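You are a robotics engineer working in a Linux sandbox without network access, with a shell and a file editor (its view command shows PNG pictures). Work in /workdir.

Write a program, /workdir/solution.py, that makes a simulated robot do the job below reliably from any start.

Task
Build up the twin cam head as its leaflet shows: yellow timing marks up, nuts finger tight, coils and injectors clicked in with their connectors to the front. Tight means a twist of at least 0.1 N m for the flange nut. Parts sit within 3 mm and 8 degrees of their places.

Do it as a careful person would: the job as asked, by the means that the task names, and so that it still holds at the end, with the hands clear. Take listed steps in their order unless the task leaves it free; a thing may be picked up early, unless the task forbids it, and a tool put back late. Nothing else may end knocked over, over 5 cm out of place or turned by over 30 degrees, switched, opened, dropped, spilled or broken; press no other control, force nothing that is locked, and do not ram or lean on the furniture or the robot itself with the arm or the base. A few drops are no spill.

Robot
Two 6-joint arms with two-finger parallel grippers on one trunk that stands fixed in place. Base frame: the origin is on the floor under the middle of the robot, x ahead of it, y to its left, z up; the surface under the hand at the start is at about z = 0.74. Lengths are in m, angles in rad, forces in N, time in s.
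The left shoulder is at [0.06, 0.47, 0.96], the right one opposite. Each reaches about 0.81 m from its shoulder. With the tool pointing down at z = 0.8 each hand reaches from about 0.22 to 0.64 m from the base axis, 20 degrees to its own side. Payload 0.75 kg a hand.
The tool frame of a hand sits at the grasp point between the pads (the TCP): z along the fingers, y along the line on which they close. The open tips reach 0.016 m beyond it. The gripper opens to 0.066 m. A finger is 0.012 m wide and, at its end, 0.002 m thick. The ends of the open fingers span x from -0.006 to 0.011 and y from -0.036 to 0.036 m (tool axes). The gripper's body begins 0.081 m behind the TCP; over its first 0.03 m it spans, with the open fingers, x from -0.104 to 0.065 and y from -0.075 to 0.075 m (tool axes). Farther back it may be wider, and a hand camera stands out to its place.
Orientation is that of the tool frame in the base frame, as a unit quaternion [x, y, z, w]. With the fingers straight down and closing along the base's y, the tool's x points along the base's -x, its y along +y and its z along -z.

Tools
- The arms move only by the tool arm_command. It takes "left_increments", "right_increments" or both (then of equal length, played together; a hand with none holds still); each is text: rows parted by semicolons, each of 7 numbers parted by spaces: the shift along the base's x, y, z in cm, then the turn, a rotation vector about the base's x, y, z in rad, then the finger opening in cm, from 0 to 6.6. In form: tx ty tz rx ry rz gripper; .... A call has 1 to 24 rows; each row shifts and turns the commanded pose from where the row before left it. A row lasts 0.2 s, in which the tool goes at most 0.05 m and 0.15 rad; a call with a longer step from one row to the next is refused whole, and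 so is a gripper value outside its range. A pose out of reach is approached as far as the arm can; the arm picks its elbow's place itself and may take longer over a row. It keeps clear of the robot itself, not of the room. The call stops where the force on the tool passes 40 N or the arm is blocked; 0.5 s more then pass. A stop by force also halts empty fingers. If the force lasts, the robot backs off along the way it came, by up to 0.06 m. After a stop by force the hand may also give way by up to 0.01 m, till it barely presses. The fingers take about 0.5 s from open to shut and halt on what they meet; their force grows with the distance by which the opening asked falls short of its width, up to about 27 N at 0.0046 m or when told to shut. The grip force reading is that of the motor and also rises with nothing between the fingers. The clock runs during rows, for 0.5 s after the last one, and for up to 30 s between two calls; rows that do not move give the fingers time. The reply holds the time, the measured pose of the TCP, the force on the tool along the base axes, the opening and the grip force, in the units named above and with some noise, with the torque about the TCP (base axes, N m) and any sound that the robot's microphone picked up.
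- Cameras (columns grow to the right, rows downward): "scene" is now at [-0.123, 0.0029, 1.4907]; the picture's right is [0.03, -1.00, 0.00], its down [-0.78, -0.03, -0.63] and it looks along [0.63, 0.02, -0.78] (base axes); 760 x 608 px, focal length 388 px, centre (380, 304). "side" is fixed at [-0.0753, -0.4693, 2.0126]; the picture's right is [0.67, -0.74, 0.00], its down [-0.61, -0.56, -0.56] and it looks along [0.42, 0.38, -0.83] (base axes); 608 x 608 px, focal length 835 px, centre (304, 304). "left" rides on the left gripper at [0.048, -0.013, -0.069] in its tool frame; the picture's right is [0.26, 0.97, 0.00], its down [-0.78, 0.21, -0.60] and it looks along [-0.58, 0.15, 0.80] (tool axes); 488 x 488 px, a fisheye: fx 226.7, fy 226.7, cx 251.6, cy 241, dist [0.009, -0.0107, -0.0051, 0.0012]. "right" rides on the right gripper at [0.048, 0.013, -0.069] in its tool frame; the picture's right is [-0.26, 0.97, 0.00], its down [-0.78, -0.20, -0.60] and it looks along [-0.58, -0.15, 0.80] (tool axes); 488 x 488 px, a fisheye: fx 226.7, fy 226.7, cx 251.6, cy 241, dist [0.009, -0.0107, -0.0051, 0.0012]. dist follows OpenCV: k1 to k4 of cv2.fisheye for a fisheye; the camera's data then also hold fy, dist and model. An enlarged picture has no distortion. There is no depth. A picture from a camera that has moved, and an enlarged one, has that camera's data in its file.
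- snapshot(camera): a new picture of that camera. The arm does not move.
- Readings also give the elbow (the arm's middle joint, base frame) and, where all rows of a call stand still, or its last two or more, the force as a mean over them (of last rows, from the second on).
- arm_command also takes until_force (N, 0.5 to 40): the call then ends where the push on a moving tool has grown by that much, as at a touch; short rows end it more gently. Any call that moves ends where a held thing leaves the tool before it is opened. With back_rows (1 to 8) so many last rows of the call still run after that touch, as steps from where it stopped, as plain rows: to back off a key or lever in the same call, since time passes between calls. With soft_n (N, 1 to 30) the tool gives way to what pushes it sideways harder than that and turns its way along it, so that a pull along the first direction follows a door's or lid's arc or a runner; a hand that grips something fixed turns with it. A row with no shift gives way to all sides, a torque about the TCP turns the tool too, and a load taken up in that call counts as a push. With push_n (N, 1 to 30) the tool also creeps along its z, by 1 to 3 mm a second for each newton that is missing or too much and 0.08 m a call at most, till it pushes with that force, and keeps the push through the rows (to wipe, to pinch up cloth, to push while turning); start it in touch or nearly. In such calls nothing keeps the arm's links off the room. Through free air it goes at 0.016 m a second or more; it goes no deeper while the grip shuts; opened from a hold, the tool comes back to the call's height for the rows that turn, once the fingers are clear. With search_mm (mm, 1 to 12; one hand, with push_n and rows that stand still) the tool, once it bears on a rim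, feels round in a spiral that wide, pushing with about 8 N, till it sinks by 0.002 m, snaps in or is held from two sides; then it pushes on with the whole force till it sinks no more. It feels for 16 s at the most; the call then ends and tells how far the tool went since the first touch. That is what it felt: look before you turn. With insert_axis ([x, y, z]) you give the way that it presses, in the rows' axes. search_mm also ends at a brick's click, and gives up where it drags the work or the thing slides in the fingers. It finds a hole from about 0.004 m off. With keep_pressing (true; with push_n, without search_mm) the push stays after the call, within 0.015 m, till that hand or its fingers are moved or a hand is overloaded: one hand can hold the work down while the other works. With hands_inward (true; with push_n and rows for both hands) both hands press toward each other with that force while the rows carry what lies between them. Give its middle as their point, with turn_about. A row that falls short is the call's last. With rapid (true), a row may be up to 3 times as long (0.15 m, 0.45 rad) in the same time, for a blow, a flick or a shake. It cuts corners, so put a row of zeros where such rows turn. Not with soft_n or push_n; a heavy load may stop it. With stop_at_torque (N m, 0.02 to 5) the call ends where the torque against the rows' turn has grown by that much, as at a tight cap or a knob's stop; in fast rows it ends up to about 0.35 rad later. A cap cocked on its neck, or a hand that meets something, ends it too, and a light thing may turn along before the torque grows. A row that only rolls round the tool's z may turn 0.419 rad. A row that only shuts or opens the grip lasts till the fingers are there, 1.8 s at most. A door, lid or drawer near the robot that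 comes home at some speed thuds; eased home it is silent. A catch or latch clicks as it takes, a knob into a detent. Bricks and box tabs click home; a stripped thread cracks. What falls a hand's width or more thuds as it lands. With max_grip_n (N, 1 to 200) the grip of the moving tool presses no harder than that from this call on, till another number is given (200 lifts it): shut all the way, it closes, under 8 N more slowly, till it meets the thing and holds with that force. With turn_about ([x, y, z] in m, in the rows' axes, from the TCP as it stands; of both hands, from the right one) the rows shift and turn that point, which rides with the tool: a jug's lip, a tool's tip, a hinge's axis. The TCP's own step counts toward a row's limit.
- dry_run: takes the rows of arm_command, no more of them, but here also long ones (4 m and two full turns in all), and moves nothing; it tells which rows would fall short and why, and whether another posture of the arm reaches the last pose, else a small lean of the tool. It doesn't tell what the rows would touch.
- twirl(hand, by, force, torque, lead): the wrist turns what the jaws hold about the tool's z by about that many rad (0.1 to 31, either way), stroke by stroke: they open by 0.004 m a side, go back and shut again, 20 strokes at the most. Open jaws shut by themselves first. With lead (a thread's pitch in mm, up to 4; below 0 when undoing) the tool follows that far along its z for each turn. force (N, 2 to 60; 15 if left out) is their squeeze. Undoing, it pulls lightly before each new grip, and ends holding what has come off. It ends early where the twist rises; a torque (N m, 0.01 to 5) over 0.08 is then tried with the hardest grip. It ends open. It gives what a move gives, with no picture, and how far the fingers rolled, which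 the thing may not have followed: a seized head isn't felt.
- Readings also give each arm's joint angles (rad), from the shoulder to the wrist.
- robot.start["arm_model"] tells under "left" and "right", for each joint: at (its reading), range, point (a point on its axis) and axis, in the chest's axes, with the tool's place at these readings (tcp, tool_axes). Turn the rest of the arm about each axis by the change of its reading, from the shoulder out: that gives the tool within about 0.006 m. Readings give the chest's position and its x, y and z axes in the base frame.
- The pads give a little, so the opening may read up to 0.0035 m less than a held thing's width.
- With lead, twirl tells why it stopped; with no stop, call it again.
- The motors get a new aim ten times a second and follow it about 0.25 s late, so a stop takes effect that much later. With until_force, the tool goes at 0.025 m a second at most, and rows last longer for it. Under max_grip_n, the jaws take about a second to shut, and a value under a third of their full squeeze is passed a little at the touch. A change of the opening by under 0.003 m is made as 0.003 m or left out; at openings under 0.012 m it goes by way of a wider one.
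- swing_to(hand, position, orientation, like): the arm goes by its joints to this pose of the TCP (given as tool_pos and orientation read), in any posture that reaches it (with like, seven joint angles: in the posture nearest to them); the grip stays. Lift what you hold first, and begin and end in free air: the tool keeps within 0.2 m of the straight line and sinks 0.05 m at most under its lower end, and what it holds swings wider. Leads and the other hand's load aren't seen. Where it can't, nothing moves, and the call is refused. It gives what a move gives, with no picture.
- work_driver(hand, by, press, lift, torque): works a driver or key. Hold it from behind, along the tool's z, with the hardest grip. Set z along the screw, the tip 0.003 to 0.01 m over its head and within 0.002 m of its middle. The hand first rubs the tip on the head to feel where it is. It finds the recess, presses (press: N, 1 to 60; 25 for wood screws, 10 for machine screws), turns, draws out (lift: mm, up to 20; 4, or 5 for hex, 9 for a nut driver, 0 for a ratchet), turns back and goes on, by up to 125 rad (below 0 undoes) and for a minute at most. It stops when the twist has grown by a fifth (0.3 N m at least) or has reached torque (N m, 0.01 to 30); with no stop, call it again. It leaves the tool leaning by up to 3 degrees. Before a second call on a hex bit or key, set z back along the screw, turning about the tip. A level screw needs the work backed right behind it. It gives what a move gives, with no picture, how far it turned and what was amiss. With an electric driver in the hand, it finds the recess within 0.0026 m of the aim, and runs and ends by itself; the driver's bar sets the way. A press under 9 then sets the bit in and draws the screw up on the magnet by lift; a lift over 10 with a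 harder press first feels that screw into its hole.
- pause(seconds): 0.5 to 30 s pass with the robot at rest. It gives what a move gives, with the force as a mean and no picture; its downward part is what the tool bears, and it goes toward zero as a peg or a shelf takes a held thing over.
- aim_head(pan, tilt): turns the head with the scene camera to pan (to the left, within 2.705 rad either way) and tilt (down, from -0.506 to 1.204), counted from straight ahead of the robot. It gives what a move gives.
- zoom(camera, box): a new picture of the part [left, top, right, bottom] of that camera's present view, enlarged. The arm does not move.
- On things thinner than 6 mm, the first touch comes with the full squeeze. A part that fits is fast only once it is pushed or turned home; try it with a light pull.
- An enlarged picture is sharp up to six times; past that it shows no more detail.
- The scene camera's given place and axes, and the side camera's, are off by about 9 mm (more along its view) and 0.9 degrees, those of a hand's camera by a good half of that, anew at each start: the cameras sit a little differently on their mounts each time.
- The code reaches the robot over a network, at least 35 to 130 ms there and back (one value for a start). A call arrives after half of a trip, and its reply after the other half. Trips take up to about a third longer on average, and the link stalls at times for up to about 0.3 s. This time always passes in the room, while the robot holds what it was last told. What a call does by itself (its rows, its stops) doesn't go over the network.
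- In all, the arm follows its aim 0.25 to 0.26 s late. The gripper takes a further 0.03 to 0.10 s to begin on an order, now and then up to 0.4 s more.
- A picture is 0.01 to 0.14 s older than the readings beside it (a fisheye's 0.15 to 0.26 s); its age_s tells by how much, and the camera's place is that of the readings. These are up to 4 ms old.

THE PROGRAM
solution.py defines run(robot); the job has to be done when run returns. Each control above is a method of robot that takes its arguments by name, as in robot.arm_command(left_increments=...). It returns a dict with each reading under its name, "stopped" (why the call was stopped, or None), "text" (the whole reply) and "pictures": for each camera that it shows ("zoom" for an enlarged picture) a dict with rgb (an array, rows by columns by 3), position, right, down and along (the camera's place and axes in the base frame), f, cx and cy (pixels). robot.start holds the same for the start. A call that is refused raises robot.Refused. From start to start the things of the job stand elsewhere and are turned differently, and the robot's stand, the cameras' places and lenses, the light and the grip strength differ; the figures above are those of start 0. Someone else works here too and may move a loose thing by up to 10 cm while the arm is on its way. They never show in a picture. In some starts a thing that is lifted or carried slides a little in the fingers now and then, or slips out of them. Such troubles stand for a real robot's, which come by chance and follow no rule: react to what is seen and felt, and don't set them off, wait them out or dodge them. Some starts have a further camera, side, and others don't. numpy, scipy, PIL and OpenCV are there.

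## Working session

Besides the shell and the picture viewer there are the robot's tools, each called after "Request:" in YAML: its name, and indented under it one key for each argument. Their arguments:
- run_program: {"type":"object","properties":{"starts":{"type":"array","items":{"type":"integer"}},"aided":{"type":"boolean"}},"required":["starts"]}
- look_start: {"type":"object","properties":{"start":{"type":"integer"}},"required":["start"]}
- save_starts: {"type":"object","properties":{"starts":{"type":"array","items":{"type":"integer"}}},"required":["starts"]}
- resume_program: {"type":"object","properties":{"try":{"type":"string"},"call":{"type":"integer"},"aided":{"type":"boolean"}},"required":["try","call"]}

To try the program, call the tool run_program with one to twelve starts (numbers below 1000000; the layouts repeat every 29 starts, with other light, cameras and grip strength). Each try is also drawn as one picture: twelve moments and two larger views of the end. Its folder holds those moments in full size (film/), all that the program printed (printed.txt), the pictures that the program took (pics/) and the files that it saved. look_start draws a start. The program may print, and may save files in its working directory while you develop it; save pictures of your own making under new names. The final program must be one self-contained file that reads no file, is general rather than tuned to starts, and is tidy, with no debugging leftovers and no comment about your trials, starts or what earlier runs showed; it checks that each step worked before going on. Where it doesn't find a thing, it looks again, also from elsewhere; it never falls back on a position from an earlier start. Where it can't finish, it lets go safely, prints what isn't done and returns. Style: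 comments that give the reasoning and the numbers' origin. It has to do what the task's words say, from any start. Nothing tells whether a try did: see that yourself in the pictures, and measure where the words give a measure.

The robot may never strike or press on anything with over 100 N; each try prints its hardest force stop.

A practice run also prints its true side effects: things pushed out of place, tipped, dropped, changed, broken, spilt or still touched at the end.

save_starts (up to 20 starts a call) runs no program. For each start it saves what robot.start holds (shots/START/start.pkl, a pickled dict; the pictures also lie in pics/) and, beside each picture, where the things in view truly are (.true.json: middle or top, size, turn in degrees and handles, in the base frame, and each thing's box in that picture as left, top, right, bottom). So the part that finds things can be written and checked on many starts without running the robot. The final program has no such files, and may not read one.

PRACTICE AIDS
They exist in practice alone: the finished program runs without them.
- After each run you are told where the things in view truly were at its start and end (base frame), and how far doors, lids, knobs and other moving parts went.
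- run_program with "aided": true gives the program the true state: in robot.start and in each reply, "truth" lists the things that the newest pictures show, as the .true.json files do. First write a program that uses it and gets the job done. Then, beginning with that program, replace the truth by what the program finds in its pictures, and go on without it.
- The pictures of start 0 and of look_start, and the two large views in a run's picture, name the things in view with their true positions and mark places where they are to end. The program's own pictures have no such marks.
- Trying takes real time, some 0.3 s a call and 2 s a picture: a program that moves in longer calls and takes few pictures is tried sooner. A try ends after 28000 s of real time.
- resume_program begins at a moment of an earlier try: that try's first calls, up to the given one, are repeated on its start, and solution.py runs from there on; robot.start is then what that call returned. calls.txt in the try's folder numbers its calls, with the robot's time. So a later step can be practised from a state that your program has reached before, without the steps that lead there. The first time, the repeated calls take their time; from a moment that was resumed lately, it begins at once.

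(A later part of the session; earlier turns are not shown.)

```bash
cd /workdir && ls && wc -l src/*.py *.py && cat src/a_geom.py src/b_vision.py
```

```text
dev.py
lib0.py
m0.py
m1.py
m2.py
m3.py
m4.py
m5.py
m6.py
m7.py
m8.py
m9.py
montage.py
pics
pm.py
runs
shots
solution.py
src
start0
t1.py
t2.py
tmp
   66 src/a_geom.py
  342 src/b_vision.py
  180 src/c_shapes.py
   44 dev.py
   47 lib0.py
    8 m0.py
   25 m1.py
    4 m2.py
   16 m3.py
   27 m4.py
   53 m5.py
   33 m6.py
    9 m7.py
   60 m8.py
   19 m9.py
   15 montage.py
  151 pm.py
   78 solution.py
   14 t1.py
   15 t2.py
 1206 total
import itertools

import cv2
import numpy as np
from scipy.spatial.transform import Rotation

# Lengths are in mm and angles in rad throughout; the robot's metres and centimetres
# appear only where it is called.  A pose is a 4 x 4 matrix.
DEG = np.pi / 180
X, Y, Z = np.eye(3)


def unit(v):
    v = np.asarray(v, float)
    return v / np.maximum(np.linalg.norm(v, axis=-1, keepdims=True), 1e-12)


def rot(vector):
    return Rotation.from_rotvec(np.array(vector, float)).as_matrix()


def rotvec(matrix):
    return Rotation.from_matrix(matrix).as_rotvec()


def pose(position=(0, 0, 0), matrix=np.eye(3)):
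    T = np.eye(4)
    T[:3, :3], T[:3, 3] = matrix, position
    return T


def shift(x=0.0, y=0.0, z=0.0):
    return pose((x, y, z))


def turn(vector):
    return pose(matrix=rot(vector))


def inv(T):
    return pose(-T[:3, :3].T @ T[:3, 3], T[:3, :3].T)


def apply(T, points):
    return np.asarray(points, float) @ T[:3, :3].T + T[:3, 3]


def from_six(v):
    return pose(v[:3], rot(v[3:]))


def to_six(T):
    return np.r_[T[:3, 3], rotvec(T[:3, :3])]


def yaw_of(T):
    return np.arctan2(T[1, 0], T[0, 0])


def wrap(angle, period=2 * np.pi):
    return (angle + period / 2) % period - period / 2


def lean_of(T):
    """Angle between a pose's z and the vertical."""
    return np.arccos(np.clip(T[2, 2], -1, 1))


# ---------------------------------------------------------------- shapes and their fit to pictures

class Shape:
    """What a camera sees of a rigid thing: points on its sharp edges, points on the axes of
    its round faces (whose outline depends on the view) and convex solids that hide edges."""

    def __init__(self, spacing=3.0):
        self.spacing = spacing
        self.rows = []      # point, direction, length that it stands for, radius of a round face
        self.solids = []    # per solid: outward normals and offsets, middle, radius

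    def line(self, a, b, radius=0.0):
        a, b = np.array(a, float), np.array(b, float)
        length = np.linalg.norm(b - a)
        n = max(2, int(round(length / self.spacing)))
        for s in (np.arange(n) + 0.5) / n:
            for r in ((radius, -radius) if radius else (0.0,)):
                self.rows.append(np.r_[a + s * (b - a), unit(b - a), length / n, r])

    def outline(self, corners, closed=True):
        corners = list(corners)
        for a, b in zip(corners, corners[1:] + corners[:closed]):
            self.line(a, b)

    def circle(self, middle, radius, axis=Z, arc=(0, 2 * np.pi)):
        u, v = plane_axes(axis)
        span = arc[1] - arc[0]
        n = max(int(span * 2.5), int(round(span * radius / self.spacing)), 2)
        for a in arc[0] + span * (np.arange(n) + 0.5) / n:
            self.rows.append(np.r_[middle + radius * (np.cos(a) * u + np.sin(a) * v),
                                   np.cos(a) * v - np.sin(a) * u, span * radius / n, 0])

    def solid(self, ring_a, ring_b):
        """The convex body between two rings of corners, a little shrunk so that it doesn't
        hide its own visible edges."""
        a, b = np.array(ring_a, float), np.array(ring_b, float)
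        corners = np.vstack([a, b])
        middle = corners.mean(0)
        normals = unit(np.vstack([np.cross(np.roll(a, -1, 0) - a, b - a),
                                  np.cross(a[1] - a[0], a[2] - a[0]), np.cross(b[1] - b[0], b[2] - b[0])]))
        normals *= np.sign(np.sum(normals * (np.vstack([a, a[0], b[0]]) - middle), 1))[:, None]
        self.solids.append((normals, (corners @ normals.T).max(0) - 0.3, middle,
                            np.linalg.norm(corners - middle, axis=1).max()))

    def prism(self, ring, along, edges=True):
        ring = np.array(ring, float)
        self.solid(ring, ring + along)
        if edges:
            self.outline(ring)
            self.outline(ring + along)
            for p in ring:
                self.line(p, p + along)

    def box(self, xs, ys, zs, edges=True):
        self.prism(rectangle(xs, ys, zs[0]), Z * (zs[1] - zs[0]), edges)

    def slab(self, xs, ys, zs, corner):
        """A box whose upright edges are rounded: only the rim of its top is sharp."""
        for side in (0, 1):
            self.line((xs[side], ys[0] + corner, zs[1]), (xs[side], ys[1] - corner, zs[1]))
            self.line((xs[0] + corner, ys[side], zs[1]), (xs[1] - corner, ys[side], zs[1]))
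        self.box(xs, ys, zs, edges=False)

    def rod(self, a, b, radius, rims=(True, True), sides=True):
        a, b = np.array(a, float), np.array(b, float)
        axis = unit(b - a)
        self.prism(polygon(a, radius, 10, axis), b - a, edges=False)
        if sides:
            self.line(a, b, radius)
        for end, wanted in zip((a, b), rims):
            if wanted:
                self.circle(end, radius, axis)

    def done(self):
        self.rows = np.array(self.rows).reshape(-1, 8)
        return self


def plane_axes(axis):
    u = unit(np.cross(Y if abs(axis[1]) < 0.9 else Z, axis))
    return u, np.cross(axis, u)


def polygon(middle, radius, sides, axis=Z, start=0.0):
    u, v = plane_axes(axis)
    angles = start + 2 * np.pi * np.arange(sides)[:, None] / sides
    return middle + radius * (np.cos(angles) * u + np.sin(angles) * v)


def rectangle(xs, ys, z):
    return np.array([(xs[0], ys[0], z), (xs[1], ys[0], z), (xs[1], ys[1], z), (xs[0], ys[1], z)], float)


class Body:
    """A rigid thing, a hand or a camera, placed in its parent (or in the room)."""

    def __init__(self, name, T, shape=None, parent=None):
        self.name, self.T, self.shape, self.parent = name, T, shape, parent

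    @property
    def world(self):
        return self.T if self.parent is None else self.parent.world @ self.T

    def rides_on(self, other):
        return self is other or (self.parent is not None and self.parent.rides_on(other))

    def attach(self, parent):
        world = self.world
        self.parent, self.T = parent, world if parent is None else inv(parent.world) @ world


class View:
    """One picture, with the body of the camera that took it (x right, y down, z ahead)."""

    def __init__(self, picture, camera):
        self.camera = camera
        self.rgb = np.asarray(picture["rgb"])
        self.smooth = cv2.GaussianBlur(self.rgb.astype(np.float32), (0, 0), 0.7)
        self.f, self.centre = picture["f"], np.array([picture["cx"], picture["cy"]], float)
        self.dist = np.array(picture["dist"]) if picture.get("model") == "fisheye" else None
        self.size = np.array(self.rgb.shape[1::-1])

    def bent(self, angle):
        return angle * (1 + sum(k * angle ** (2 * i + 2) for i, k in enumerate(self.dist)))

    def project(self, points):
        p = apply(inv(self.camera.world), points)
        if self.dist is None:
            flat = p[..., :2] / np.maximum(p[..., 2:], 1e-3)
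        else:
            off = np.maximum(np.linalg.norm(p[..., :2], axis=-1, keepdims=True), 1e-9)
            flat = p[..., :2] / off * self.bent(np.minimum(np.arctan2(off, p[..., 2:]), 1.5))
        return self.centre + self.f * flat - 0.5    # the given centre counts from the picture's corner

    def rays(self, pixels):
        flat = (np.asarray(pixels, float) + 0.5 - self.centre) / self.f
        ahead = np.ones(flat.shape[:-1] + (1,))
        if self.dist is not None:
            angle = seen = np.linalg.norm(flat, axis=-1, keepdims=True)
            for _ in range(6):
                angle = angle + seen - self.bent(angle)
            flat, ahead = unit(flat) * np.sin(angle), np.cos(angle)
        return unit(np.concatenate([flat, ahead], -1)) @ self.camera.world[:3, :3].T

    def on_level(self, pixels, z):
        """Where these pixels' rays meet the level plane at that height."""
        eye, rays = self.camera.world[:3, 3], self.rays(pixels)
        return eye + rays * (z - eye[2]) / np.minimum(rays[..., 2:], -1e-3)

    def contains(self, pixels, margin=3):
        inside = np.all((pixels > margin) & (pixels < self.size - 1 - margin), -1)
        if self.dist is not None:       # the fisheye's picture is round
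            inside &= np.linalg.norm(pixels - self.centre, axis=-1) < 0.49 * self.size[0] - margin
        return inside

    def colours(self, pixels):
        return sample(self.smooth, pixels)

    def edge_field(self, blur):
        """Each pixel's edge direction as (cos, sin) of twice its angle, so that clutter sums to zero."""
        gx, gy = (cv2.Sobel(self.smooth, cv2.CV_32F, *order) / 8 for order in ((1, 0), (0, 1)))
        field = np.dstack([np.mean(gx * gx - gy * gy, 2), np.mean(2 * gx * gy, 2)])
        return cv2.GaussianBlur(field / (np.mean(gx * gx + gy * gy, 2, keepdims=True) + 30), (0, 0), blur)


def sample(image, pixels):
    flat = np.asarray(pixels, np.float32).reshape(-1, 2)
    padded = np.resize(flat, (len(flat) // 512 + 1, 512, 2))      # remap wants short sides
    found = cv2.remap(image, padded, None, cv2.INTER_LINEAR, borderMode=cv2.BORDER_REPLICATE)
    return found.reshape(padded.shape[0] * 512, -1)[:len(flat)].reshape(np.shape(pixels)[:-1] + (-1,))


def hidden(points, eye, bodies):
    """Which of these points some solid hides from the eye."""
    result = np.zeros(len(points), bool)
    for body in bodies:
        back = inv(body.world)
        start, local = apply(back, eye), apply(back, points)
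        way = local - start
        towards = unit(way)
        for normals, offsets, middle, radius in body.shape.solids:
            miss = np.sum((middle - start) ** 2) - (towards @ (middle - start)) ** 2
            near = np.flatnonzero((miss < radius ** 2) & ~result)
            if len(near):
                rate = way[near] @ normals.T
                cross = (offsets - normals @ start) / np.where(np.abs(rate) < 1e-9, 1e-9, rate)
                enter = np.maximum(np.where(rate < 0, cross, 0).max(1), 0)
                leave = np.minimum(np.where(rate < 0, 1, cross).min(1), 1)
                result[near] = enter < leave
    return result


def edge_points(body, view, rows):
    """The edge points of these rows of a shape, and their directions, in the room."""
    T = body.world
    points, directions = apply(T, rows[:, :3]), rows[:, 3:6] @ T[:3, :3].T
    if rows[:, 7].any():        # a round face's outline lies where the line of sight grazes it
        to_eye = view.camera.world[:3, 3] - points
        to_eye -= directions * np.sum(to_eye * directions, 1, keepdims=True)
        radius = rows[:, 7:8]
        sine = np.clip(radius / np.maximum(np.linalg.norm(to_eye, axis=1, keepdims=True), 1e-6), -1, 1)
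        points = points + radius * (sine * unit(to_eye) + np.sqrt(1 - sine ** 2) * np.cross(directions, unit(to_eye)))
    return points, directions


class Edges:
    """The edges of one body that one view should show, and where the picture has them."""

    def __init__(self, view, body, obstacles):
        self.view, self.body = view, body
        points, _ = edge_points(body, view, body.shape.rows)
        self.index = np.flatnonzero(view.contains(view.project(points)))
        self.index = self.index[~hidden(points[self.index], view.camera.world[:3, 3], obstacles)]
        self.rows = body.shape.rows[self.index]

    def place(self):
        self.points, directions = edge_points(self.body, self.view, self.rows)
        self.pixels = self.view.project(self.points)
        step = (self.view.project(self.points + 0.1 * directions) - self.pixels) / 0.1
        self.along = unit(step)
        self.across = self.along[:, ::-1] * (1, -1)
        # Points less than 5 px apart tell the same, so they share one vote.
        self.share = np.minimum(np.linalg.norm(step, axis=1) * self.rows[:, 6] / 5, 1)

    def contrast(self, reach):
        """The change of colour across each edge, at whole pixels out to the reach."""
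        steps = np.arange(-reach - 1, reach + 2)[None, :, None, None]
        sides = np.array([-1.5, 0, 1.5])[None, None, :, None]
        spots = self.pixels[:, None, None] + steps * self.across[:, None, None] + sides * self.along[:, None, None]
        profile = self.view.colours(spots).mean(2)
        return np.linalg.norm(profile[:, 2:] - profile[:, :-2], axis=2) / np.sqrt(3)

    def match(self, doubt):
        """Pair each point with the picture's clearest edge within about `doubt` pixels."""
        self.place()
        reach = int(2 * doubt) + 2
        c = self.contrast(reach)
        left, mid, right = c[:, :-2], c[:, 1:-1], c[:, 2:]
        offsets = np.arange(1 - reach, reach) + 0.5 * (left - right) / np.minimum(left - 2 * mid + right, -1e-6)
        strength = np.where((mid >= left) & (mid > right), np.clip((mid - 4) / 20, 0, 1), 0)   # grain reaches 4
        merit = strength * np.exp(-0.5 * np.minimum((offsets / doubt) ** 2, 50))
        best = (np.arange(len(c)), merit.argmax(1))
        self.offset = np.where(strength[best] > 0, offsets[best], 0)
        self.strength = strength[best]
        self.target = self.pixels + self.offset[:, None] * self.across

    def votes(self, within=1.0):
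        """How much of the expected edge length was found in place, and how much was expected."""
        return np.sum(self.share * (self.strength > 0.15) * (np.abs(self.offset) < within)), np.sum(self.share)


class Fit:
    """Moves the free bodies till the edges of the seen bodies lie on those in the pictures.

    `free` maps a body to its six doubts (shifts along and turns about its own axes), which
    also tie it to where it was believed to be.  `doubts` is the narrowing search in pixels."""

    def __init__(self, views, seen, free, obstacles=(), doubts=(6, 4, 2.5, 1.5, 1, 1), ties=None):
        self.free = {body: np.maximum(np.array(d, float), 1e-6) for body, d in free.items()}
        self.ties = {body: body.T.copy() for body in free} | (ties or {})
        obstacles = list(dict.fromkeys([*seen, *obstacles]))
        for i, doubt in enumerate(doubts):
            if i in (0, len(doubts) // 2):
                self.edges = [e for e in (Edges(v, b, obstacles) for v in views for b in seen) if len(e.rows)]
            for e in self.edges:
                e.match(doubt)
            for _ in range(2 if free else 0):
                self.step(doubt)
        for e in self.edges:
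            e.match(1.0)

    def step(self, doubt):
        bodies = list(self.free)
        tie = 1 / np.concatenate([self.free[b] for b in bodies]) ** 2
        normal = np.diag(tie)
        pull = tie * np.concatenate([to_six(inv(b.T) @ self.ties[b]) for b in bodies])
        for e in self.edges:
            points, _ = edge_points(e.body, e.view, e.rows)
            pixels = e.view.project(points)
            slope = np.stack([np.sum((e.view.project(points + 0.05 * axis) - pixels) * e.across, 1) / 0.05
                              for axis in np.eye(3)], 1)
            miss = np.sum((e.target - pixels) * e.across, 1)
            # An edge's points err together, hence a whole pixel of noise for each.
            weight = e.share * e.strength / (1 + (miss / (0.6 * doubt)) ** 2) / max(1.0, 0.5 * doubt) ** 2
            J = np.zeros((len(points), 6 * len(bodies)))
            for k, b in enumerate(bodies):
                sign = int(e.body.rides_on(b)) - int(e.view.camera.rides_on(b))
                if sign:
                    T = b.world
                    J[:, 6 * k:6 * k + 3] = sign * slope @ T[:3, :3]
                    J[:, 6 * k + 3:6 * k + 6] = sign * np.cross(points - T[:3, 3], slope) @ T[:3, :3]
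            normal += J.T @ (J * weight[:, None])
            pull += J.T @ (weight * miss)
        covariance = np.linalg.inv(normal)
        change = covariance @ pull
        self.covariance = {b: covariance[6 * k:6 * k + 6, 6 * k:6 * k + 6] for k, b in enumerate(bodies)}
        for k, b in enumerate(bodies):
            b.T = b.T @ from_six(change[6 * k:6 * k + 6])

    def votes(self, bodies=None, view=None):
        chosen = [e.votes() for e in self.edges
                  if (bodies is None or e.body in bodies) and view in (None, e.view)]
        return np.sum(chosen, 0) if chosen else np.zeros(2)

    def quality(self, bodies=None, view=None):
        """The share of the expected edges that the pictures show in place."""
        found, expected = self.votes(bodies, view)
        return found / (expected + 3)


def sweep(view, bodies, motions, blur, obstacles=()):
    """How well the picture shows the bodies after each of these small motions in the room."""
    edges = [e for e in (Edges(view, b, list(dict.fromkeys([*bodies, *obstacles]))) for b in bodies) if len(e.rows)]
    if not edges:
        return np.zeros(len(motions))
    for e in edges:
        e.place()
    points, across, share = (np.concatenate([getattr(e, name) for e in edges]) for name in ("points", "across", "share"))
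    # 300 points spread evenly along the edges are plenty for a coarse score.
    chosen = np.searchsorted(np.cumsum(share), (np.arange(300) + 0.5) / 300 * share.sum())
    points, (nx, ny) = points[chosen], across[chosen].T
    wanted = np.stack([nx * nx - ny * ny, 2 * nx * ny], 1)
    field, scores = view.edge_field(blur), []
    for part in np.array_split(np.array(motions), len(motions) // 500 + 1):
        moved = points @ part[:, :3, :3].transpose(0, 2, 1) + part[:, None, :3, 3]
        scores.append(np.sum(sample(field, view.project(moved)) * wanted, 2).mean(1))
    return np.concatenate(scores)


def grid(reach, step):
    line = np.arange(-(reach // step), reach // step + 0.5) * step
    return [(a, b) for a in line for b in line if np.hypot(a, b) <= reach + 1e-9]


def square_up(view, bodies, carrier, reach, obstacles=(), pixels=3.0):
    """Turn the camera's carrier about the lens, by up to that angle, till the bodies line up."""
    eye = view.camera.world
    motions = [eye @ turn((a, b, 0)) @ inv(eye) for a, b in grid(reach, pixels / view.f)]
    best = motions[np.argmax(sweep(view, bodies, motions, 0.7 * pixels, obstacles))]
    carrier.T = carrier.T @ inv(carrier.world) @ inv(best) @ carrier.world
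```

```bash
cd /workdir && cat src/c_shapes.py dev.py lib0.py
```

```text
# ---------------------------------------------------------------- the kit
# All sizes were measured in enlarged pictures from several sides.  The head's frame stands on
# the bench under its middle: x from inlet to exhaust, y towards the sprockets' end.

DECK = 84.0         # the face with the tappet bores
SADDLE = 110.0      # the camshafts' axis, and the face that the bridges sit on
STUD_TIP = 137.5
WELL_TOP = 104.0    # the coils' tubes
BOSS_TOP = 63.0     # the injectors' bosses
TAPPET_HEIGHT, BRIDGE_HEIGHT, NUT_HEIGHT = 24.0, 18.0, 13.0
NUT_FLATS = 12.4
BORES = [(x, y) for x in (45, -45) for y in (-62, -26, 26, 62)]
STUDS = [(x, y) for y in (-95, 95) for x in (70, -70)]
WELLS = [(0, -44), (0, 44)]
PORTS = [(-100.5, -44), (-100.5, 44)]
LABEL_X = 73.0      # the INLET and EXHAUST labels lie this far either side of the middle


def head_shape():
    s = Shape(4)
    s.slab((-95, 95), (-144.6, 144.6), (0, 7), 9)
    s.slab((-84.8, 84.8), (-107.8, 107.8), (7, DECK), 9)
    for x, y in BORES:
        s.circle((x, y, DECK), 15)
    for x, y in STUDS:
        s.rod((x, y, SADDLE), (x, y, STUD_TIP - 1), 4, rims=(False, False))
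        s.circle((x, y, STUD_TIP), 3.1)
        s.circle((np.sign(x) * 84, np.sign(y) * 134, 11.7), 4.9)        # the plate's bolts
    for x, y in WELLS:
        s.rod((x, y, DECK), (x, y, WELL_TOP), 13.9, rims=(False, True))
        s.circle((x, y, WELL_TOP), 10.8)
    for x, y in PORTS:
        s.slab((-112.8, -80), (y - 21.9, y + 21.9), (24, BOSS_TOP), 7)
        s.circle((x, y, BOSS_TOP), 7.2)
        s.circle((-115.5, y, 35.2), 9, X)
    for side in (-1, 1):
        s.outline(rectangle((side * LABEL_X - 8, side * LABEL_X + 8), (-38, 38), DECK))
        ys = sorted((side * 86, side * 104))        # a bearing wall with its two saddles
        s.box((-80, 80), ys, (DECK, 98), edges=False)
        for xs in ((-80, -57.6), (-32.4, 32.4), (57.6, 80)):
            s.box(xs, ys, (98, SADDLE), edges=False)
            s.outline(rectangle(xs, ys, SADDLE))
        for y in ys:
            s.line((-80, y, DECK), (-80, y, SADDLE))
    ys = (-118, -111)                               # the red plate, slotted for the camshafts' tails
    s.box((-66, 66), ys, (60, 99), edges=False)
    for xs in ((-66, -51.3), (-38.6, 38.6), (51.3, 66)):
        s.box(xs, ys, (99, 114.2), edges=False)
        s.outline(rectangle(xs, ys, 114.2))
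    s.outline([(-66, -118, 114), (-66, -118, 60), (66, -118, 60), (66, -118, 114)], closed=False)
    s.outline([(-66, -111, 114), (-66, -111, 60), (-66, -118, 60)], closed=False)
    return s.done()


def tray_shape():
    s = Shape(5)
    s.slab((-52, 52), (-106, 106), (0, 6.4), 5)
    return s.done()


def stand_shape():
    """The stand of the coils and injectors."""
    s = Shape(5)
    s.slab((-22, 22), (-106, 106), (0, 19.2), 5)
    return s.done()


def cradle_shape():
    """The cradle of the camshafts."""
    s = Shape(5)
    s.box((-55.8, 55.8), (-100, 100), (0, 3), edges=False)
    s.outline(rectangle((-55.8, 55.8), (-100, 100), 3))
    for ys in ((-100, -90), (90, 100)):
        s.box((-56, 56), ys, (3, 21), edges=False)
        for xs in ((-56, -44.6), (-19.4, 19.4), (44.6, 56)):
            s.box(xs, ys, (21, 33.8), edges=False)
            s.outline(rectangle(xs, ys, 33.8))
        for y in ys:
            s.line((-56, y, 3), (-56, y, 33.8))
    return s.done()


def tappet_shape():
    """Origin in the middle of its foot."""
    s = Shape(2.5)
    s.rod(0.7 * Z, (TAPPET_HEIGHT - 0.3) * Z, 13.95)
    s.circle(TAPPET_HEIGHT * Z, 10)         # the shim
    return s.done()


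def camshaft_shape():
    """Origin in the middle of the coloured band, y towards the sprocket, z to the timing mark."""
    s = Shape(3)
    s.rod(-11 * Y, 11 * Y, 10.5)
    for side in (-1, 1):
        for a, b in ((11.5, 19.7), (32.3, 55.7), (68.3, 80)):
            s.rod(side * a * Y, side * b * Y, 10.4, rims=(False, False))
        s.rod(side * 80 * Y, side * 84 * Y, 14.5)                               # thrust collar
        s.rod(side * 85 * Y, side * 104.6 * Y, 11.3, rims=(False, True))        # journal
        heel = [(side * 15.2 * np.cos(a), 0, 15.2 * np.sin(a)) for a in np.linspace(-2.1, 2.1, 9)]
        nose = [(side * (6.7 * np.cos(a) - 16), 0, 6.7 * np.sin(a)) for a in np.linspace(2.1, 4.18, 4)]
        for middle in (side * 26, side * 62):
            ring = np.array(heel + nose) + (middle - 6.3) * Y
            s.prism(ring, 12.6 * Y, edges=False)
            s.outline(ring)
            s.outline(ring + 12.6 * Y)
    s.rod(105 * Y, 118 * Y, 10.4, rims=(False, False))
    s.rod(118 * Y, 126 * Y, 28, rims=(False, False), sides=False)               # sprocket
    s.outline(rectangle((-3, 3), (117.7, 126.3), 29.3))                         # timing mark
    s.box((-4.1, 4.1), (-122, -108), (-10, 10))                                 # flat tail
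    return s.done()


def bridge_shape():
    """Origin in the middle of its underside, x along it."""
    s = Shape(4)
    s.box((-80, 80), (-9, 9), (0, BRIDGE_HEIGHT), edges=False)
    s.outline(rectangle((-80, 80), (-9, 9), BRIDGE_HEIGHT))
    for end in (-1, 1):
        s.circle((end * 70, 0, BRIDGE_HEIGHT), 4.3)
        s.line((end * 80, -9, 0), (end * 80, 9, 0))
        for y in (-9, 9):
            s.line((end * 80, y, 0), (end * 80, y, BRIDGE_HEIGHT))
            s.line((end * 57, y, 0), (end * 80, y, 0))
            s.line((0, y, 0), (end * 33, y, 0))
    return s.done()


def nut_shape():
    """Origin under the flange; two of its flats face along y."""
    s = Shape(1.8)
    ring = polygon(1.6 * Z, NUT_FLATS / np.sqrt(3), 6)
    rise = (NUT_HEIGHT - 1.6) * Z
    s.prism(ring, rise, edges=False)
    s.outline(ring + rise)
    for corner in ring:
        s.line(corner, corner + rise)
    s.circle(NUT_HEIGHT * Z, 4.3)
    s.rod(0 * Z, 1.5 * Z, 8.35, sides=False)
    return s.done()


def injector_shape():
    """Origin in the middle of its top; the connector points along -x."""
    s = Shape(2)
    s.rod(-10 * Z, 0 * Z, 6, rims=(False, True), sides=False)
    s.rod(-46 * Z, -10.4 * Z, 8.7, rims=(False, True))
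    s.box((-21, -8), (-6.5, 6.5), (-26.9, -16.2))
    return s.done()


def coil_shape():
    """Origin in the middle of its top; the connector points along -x."""
    s = Shape(3)
    s.box((-14.5, 14.5), (-14.5, 14.5), (-20, -0.7), edges=False)
    s.outline(rectangle((-13, 13), (-13, 13), 0))
    s.box((-29, -14.5), (-8.5, 8.5), (-16.1, -5.5))
    s.rod(-43.5 * Z, -20 * Z, 13.35, rims=(True, False))
    s.rod(-90 * Z, -43.5 * Z, 10.5, rims=(False, False))
    return s.done()


def finger_shape(side):
    """The finger on that side of the hand's y; origin in the middle of its tip's inner edge."""
    def section(back):
        return np.array([(5.2 + 0.193 * back, side * 0.094 * back, -back),
                         (5.2 + 0.193 * back, side * (0.4 + 0.488 * back), -back),
                         (-5.2 - 0.339 * back, side * (0.4 + 0.488 * back), -back),
                         (-5.2 - 0.339 * back, side * 0.094 * back, -back)])
    s = Shape(2)
    tip, middle, root = section(0), section(38), section(52)
    for a, b in ((tip[1], middle[1]), (tip[3], middle[3]), (tip[0], tip[3])):
        s.line(a, b)
    for x in (2.7, -8.5):       # the window in the finger
        s.line((-1.4, side * 1.8, -17.7), (x, side * 3.8, -38))
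    s.solid(tip + (0, -side * 0.4, 0.4), root + (0.6, -side * 0.4, 0))
    s.solid(root, root - 45 * Z)
    return s.done()
import glob, json, pickle, os, sys
import numpy as np
from PIL import Image
np.set_printoptions(precision=2, suppress=True, linewidth=220)
for _f in sorted(glob.glob('/workdir/src/[a-y]_*.py')):
    exec(compile(open(_f).read(), _f, 'exec'))
def loadpic(path):
    d=json.load(open(path.replace('.png','.json'))); d['rgb']=np.array(Image.open(path).convert('RGB')); return d
def picpose(p):
    M=np.array([p['right'],p['down'],p['along']],float).T
    u,_,vt=np.linalg.svd(M); return pose(np.array(p['position'])*1000,u@vt)
def draw(view,bodies,obstacles=(),scale=2,crop=None,fit=None):
    im=cv2.resize(view.rgb,None,fx=scale,fy=scale,interpolation=cv2.INTER_CUBIC)
    es=[e for e in fit.edges if e.view is view] if fit else [Edges(view,b,list(bodies)+list(obstacles)) for b in bodies]
    for e in es:
        if not len(e.rows): continue
        e.match(1.0)
        for p,a,o,s in zip(e.pixels,e.along,e.offset,e.strength):
            c=(0,255,0) if abs(o)<1 and s>0.15 else (255,0,255)
            p1=((p+0.5-a*1.2)*scale-0.5)*16; p2=((p+0.5+a*1.2)*scale-0.5)*16
            cv2.line(im,tuple(np.round(p1).astype(int)),tuple(np.round(p2).astype(int)),c,1,cv2.LINE_AA,4)
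    if crop is not None: im=im[int(crop[1]*scale):int(crop[3]*scale),int(crop[0]*scale):int(crop[2]*scale)]
    return im
def rectify(view,T,us,vs,res=0.25,grid=10):
    """plane = T's xy; picture right = +x, up = +y"""
    U,V=np.meshgrid(np.arange(us[0],us[1],res),np.arange(vs[1],vs[0],-res))
    P=apply(T,np.stack([U,V,0*U],-1)); px=view.project(P).astype(np.float32)
    im=cv2.remap(view.rgb,px,None,cv2.INTER_CUBIC)
    ov=im.copy()
    for u in np.arange(np.ceil(us[0]/grid)*grid,us[1],grid):
        x=int(round((u-us[0])/res)); cv2.line(ov,(x,0),(x,im.shape[0]),(0,255,255),1)
    for v in np.arange(np.ceil(vs[0]/grid)*grid,vs[1],grid):
        y=int(round((vs[1]-v)/res)); cv2.line(ov,(0,y),(im.shape[1],y),(0,255,255),1)
    im=cv2.addWeighted(im,0.7,ov,0.3,0)
    for u in np.arange(np.ceil(us[0]/grid)*grid,us[1],grid): cv2.putText(im,'%g'%u,(int((u-us[0])/res)+1,10),0,0.35,(255,255,0),1)
    for v in np.arange(np.ceil(vs[0]/grid)*grid,vs[1],grid): cv2.putText(im,'%g'%v,(1,int((vs[1]-v)/res)-1),0,0.35,(255,255,0),1)
    return im
def save(ims,out='/workdir/tmp/a.png',cols=2,size=None):
    from montage import montage
    montage(list(ims),out,cols,size)
def tri(obs):
    rs=[(v.camera.world[:3,3],v.rays(np.array(p,float))) for v,p in obs]
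    A=sum(np.eye(3)-np.outer(d,d) for p,d in rs); b=sum((np.eye(3)-np.outer(d,d))@p for p,d in rs)
    x=np.linalg.solve(A,b); return x,max(np.linalg.norm(np.cross(x-p,d)) for p,d in rs)
import numpy as np, pickle, time, os
from scipy.spatial.transform import Rotation as Rot
np.set_printoptions(precision=4, suppress=True, linewidth=200)
DOWN=np.diag([-1.,1,-1])
def rz(a): return Rot.from_rotvec([0,0,a]).as_matrix()
def ry(a): return Rot.from_rotvec([0,a,0]).as_matrix()
def rx(a): return Rot.from_rotvec([a,0,0]).as_matrix()
def ori(az,tilt,roll=0): return rz(np.radians(az))@ry(-np.radians(tilt))@DOWN@rz(np.radians(roll))
LOG=[]
def log(tag,r):
    d={k:v for k,v in r.items() if k!='pictures'}; d['tag']=tag
    d['pictures']={k:{a:b for a,b in p.items() if a!='rgb'} for k,p in r.get('pictures',{}).items()}
    LOG.append(d)
class Arm:
    def __init__(s,robot,side):
        s.r=robot; s.side=side; s.last=robot.start
        s.p,s.R=s.read(); s.g=6.6
    def read(s,r=None):
        r=r or s.last
        return np.array(r[s.side+'_tool_pos']),Rot.from_quat(r[s.side+'_orientation']).as_matrix()
    def rows(s,rows,**kw):
        txt=';'.join(' '.join('%.5f'%x for x in w) for w in rows)
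        s.last=s.r.arm_command(**{s.side+'_increments':txt},**kw); log('move',s.last); return s.last
    def go(s,p=None,R=None,g=None,step=0.04,hold=0,**kw):
        p=s.p if p is None else np.array(p,float); R=s.R if R is None else R
        if g is not None: s.g=g
        dp=p-s.p; dr=Rot.from_matrix(R@s.R.T).as_rotvec()
        n=int(max(1,np.ceil(np.linalg.norm(dp)/step),np.ceil(np.linalg.norm(dr)/0.14)))
        rows=[list(dp*100/n)+list(dr/n)+[s.g]]*n+[[0]*6+[s.g]]*hold
        for i in range(0,len(rows),24): r=s.rows(rows[i:i+24],**kw)
        s.p,s.R=p,R
        return r
    def show(s,tag=''):
        p,R=s.read()
        print(tag,s.side,'t',s.last['t'],'err mm',(p-s.p)*1000,'rot deg',np.degrees(Rot.from_matrix(R@s.R.T).as_rotvec()).round(2),'F',s.last[s.side+'_force'],'q',s.last[s.side+'_joint angles'],s.last['stopped'])
def proj(c,P):
    d=np.array(P)-c['position']; z=d@c['along']; x=d@c['right']; y=d@c['down']
    if c.get('model')=='fisheye':
        r=np.hypot(x,y); th=np.arctan2(r,z); k=c['dist']; td=th*(1+k[0]*th**2+k[1]*th**4+k[2]*th**6+k[3]*th**8)
        return np.array([c['cx']+c['f']*td*x/r,c['cy']+c['f']*td*y/r])
    return np.array([c['cx']+c['f']*x/z,c['cy']+c['f']*y/z])
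def zoomat(robot,cam,c,P,k=6,tag=''):
    h,w=c['rgb'].shape[:2]; u,v=proj(c,P); a,b=w/k/2,h/k/2
    u=min(max(u,a),w-a); v=min(max(v,b),h-b)
    r=robot.zoom(camera=cam,box=[u-a,v-b,u+a,v+b]); log('zoom '+cam+' '+tag,r); return r
def snap(robot,cam):
    r=robot.snapshot(camera=cam); log('snap '+cam,r); return r['pictures'][cam]
```

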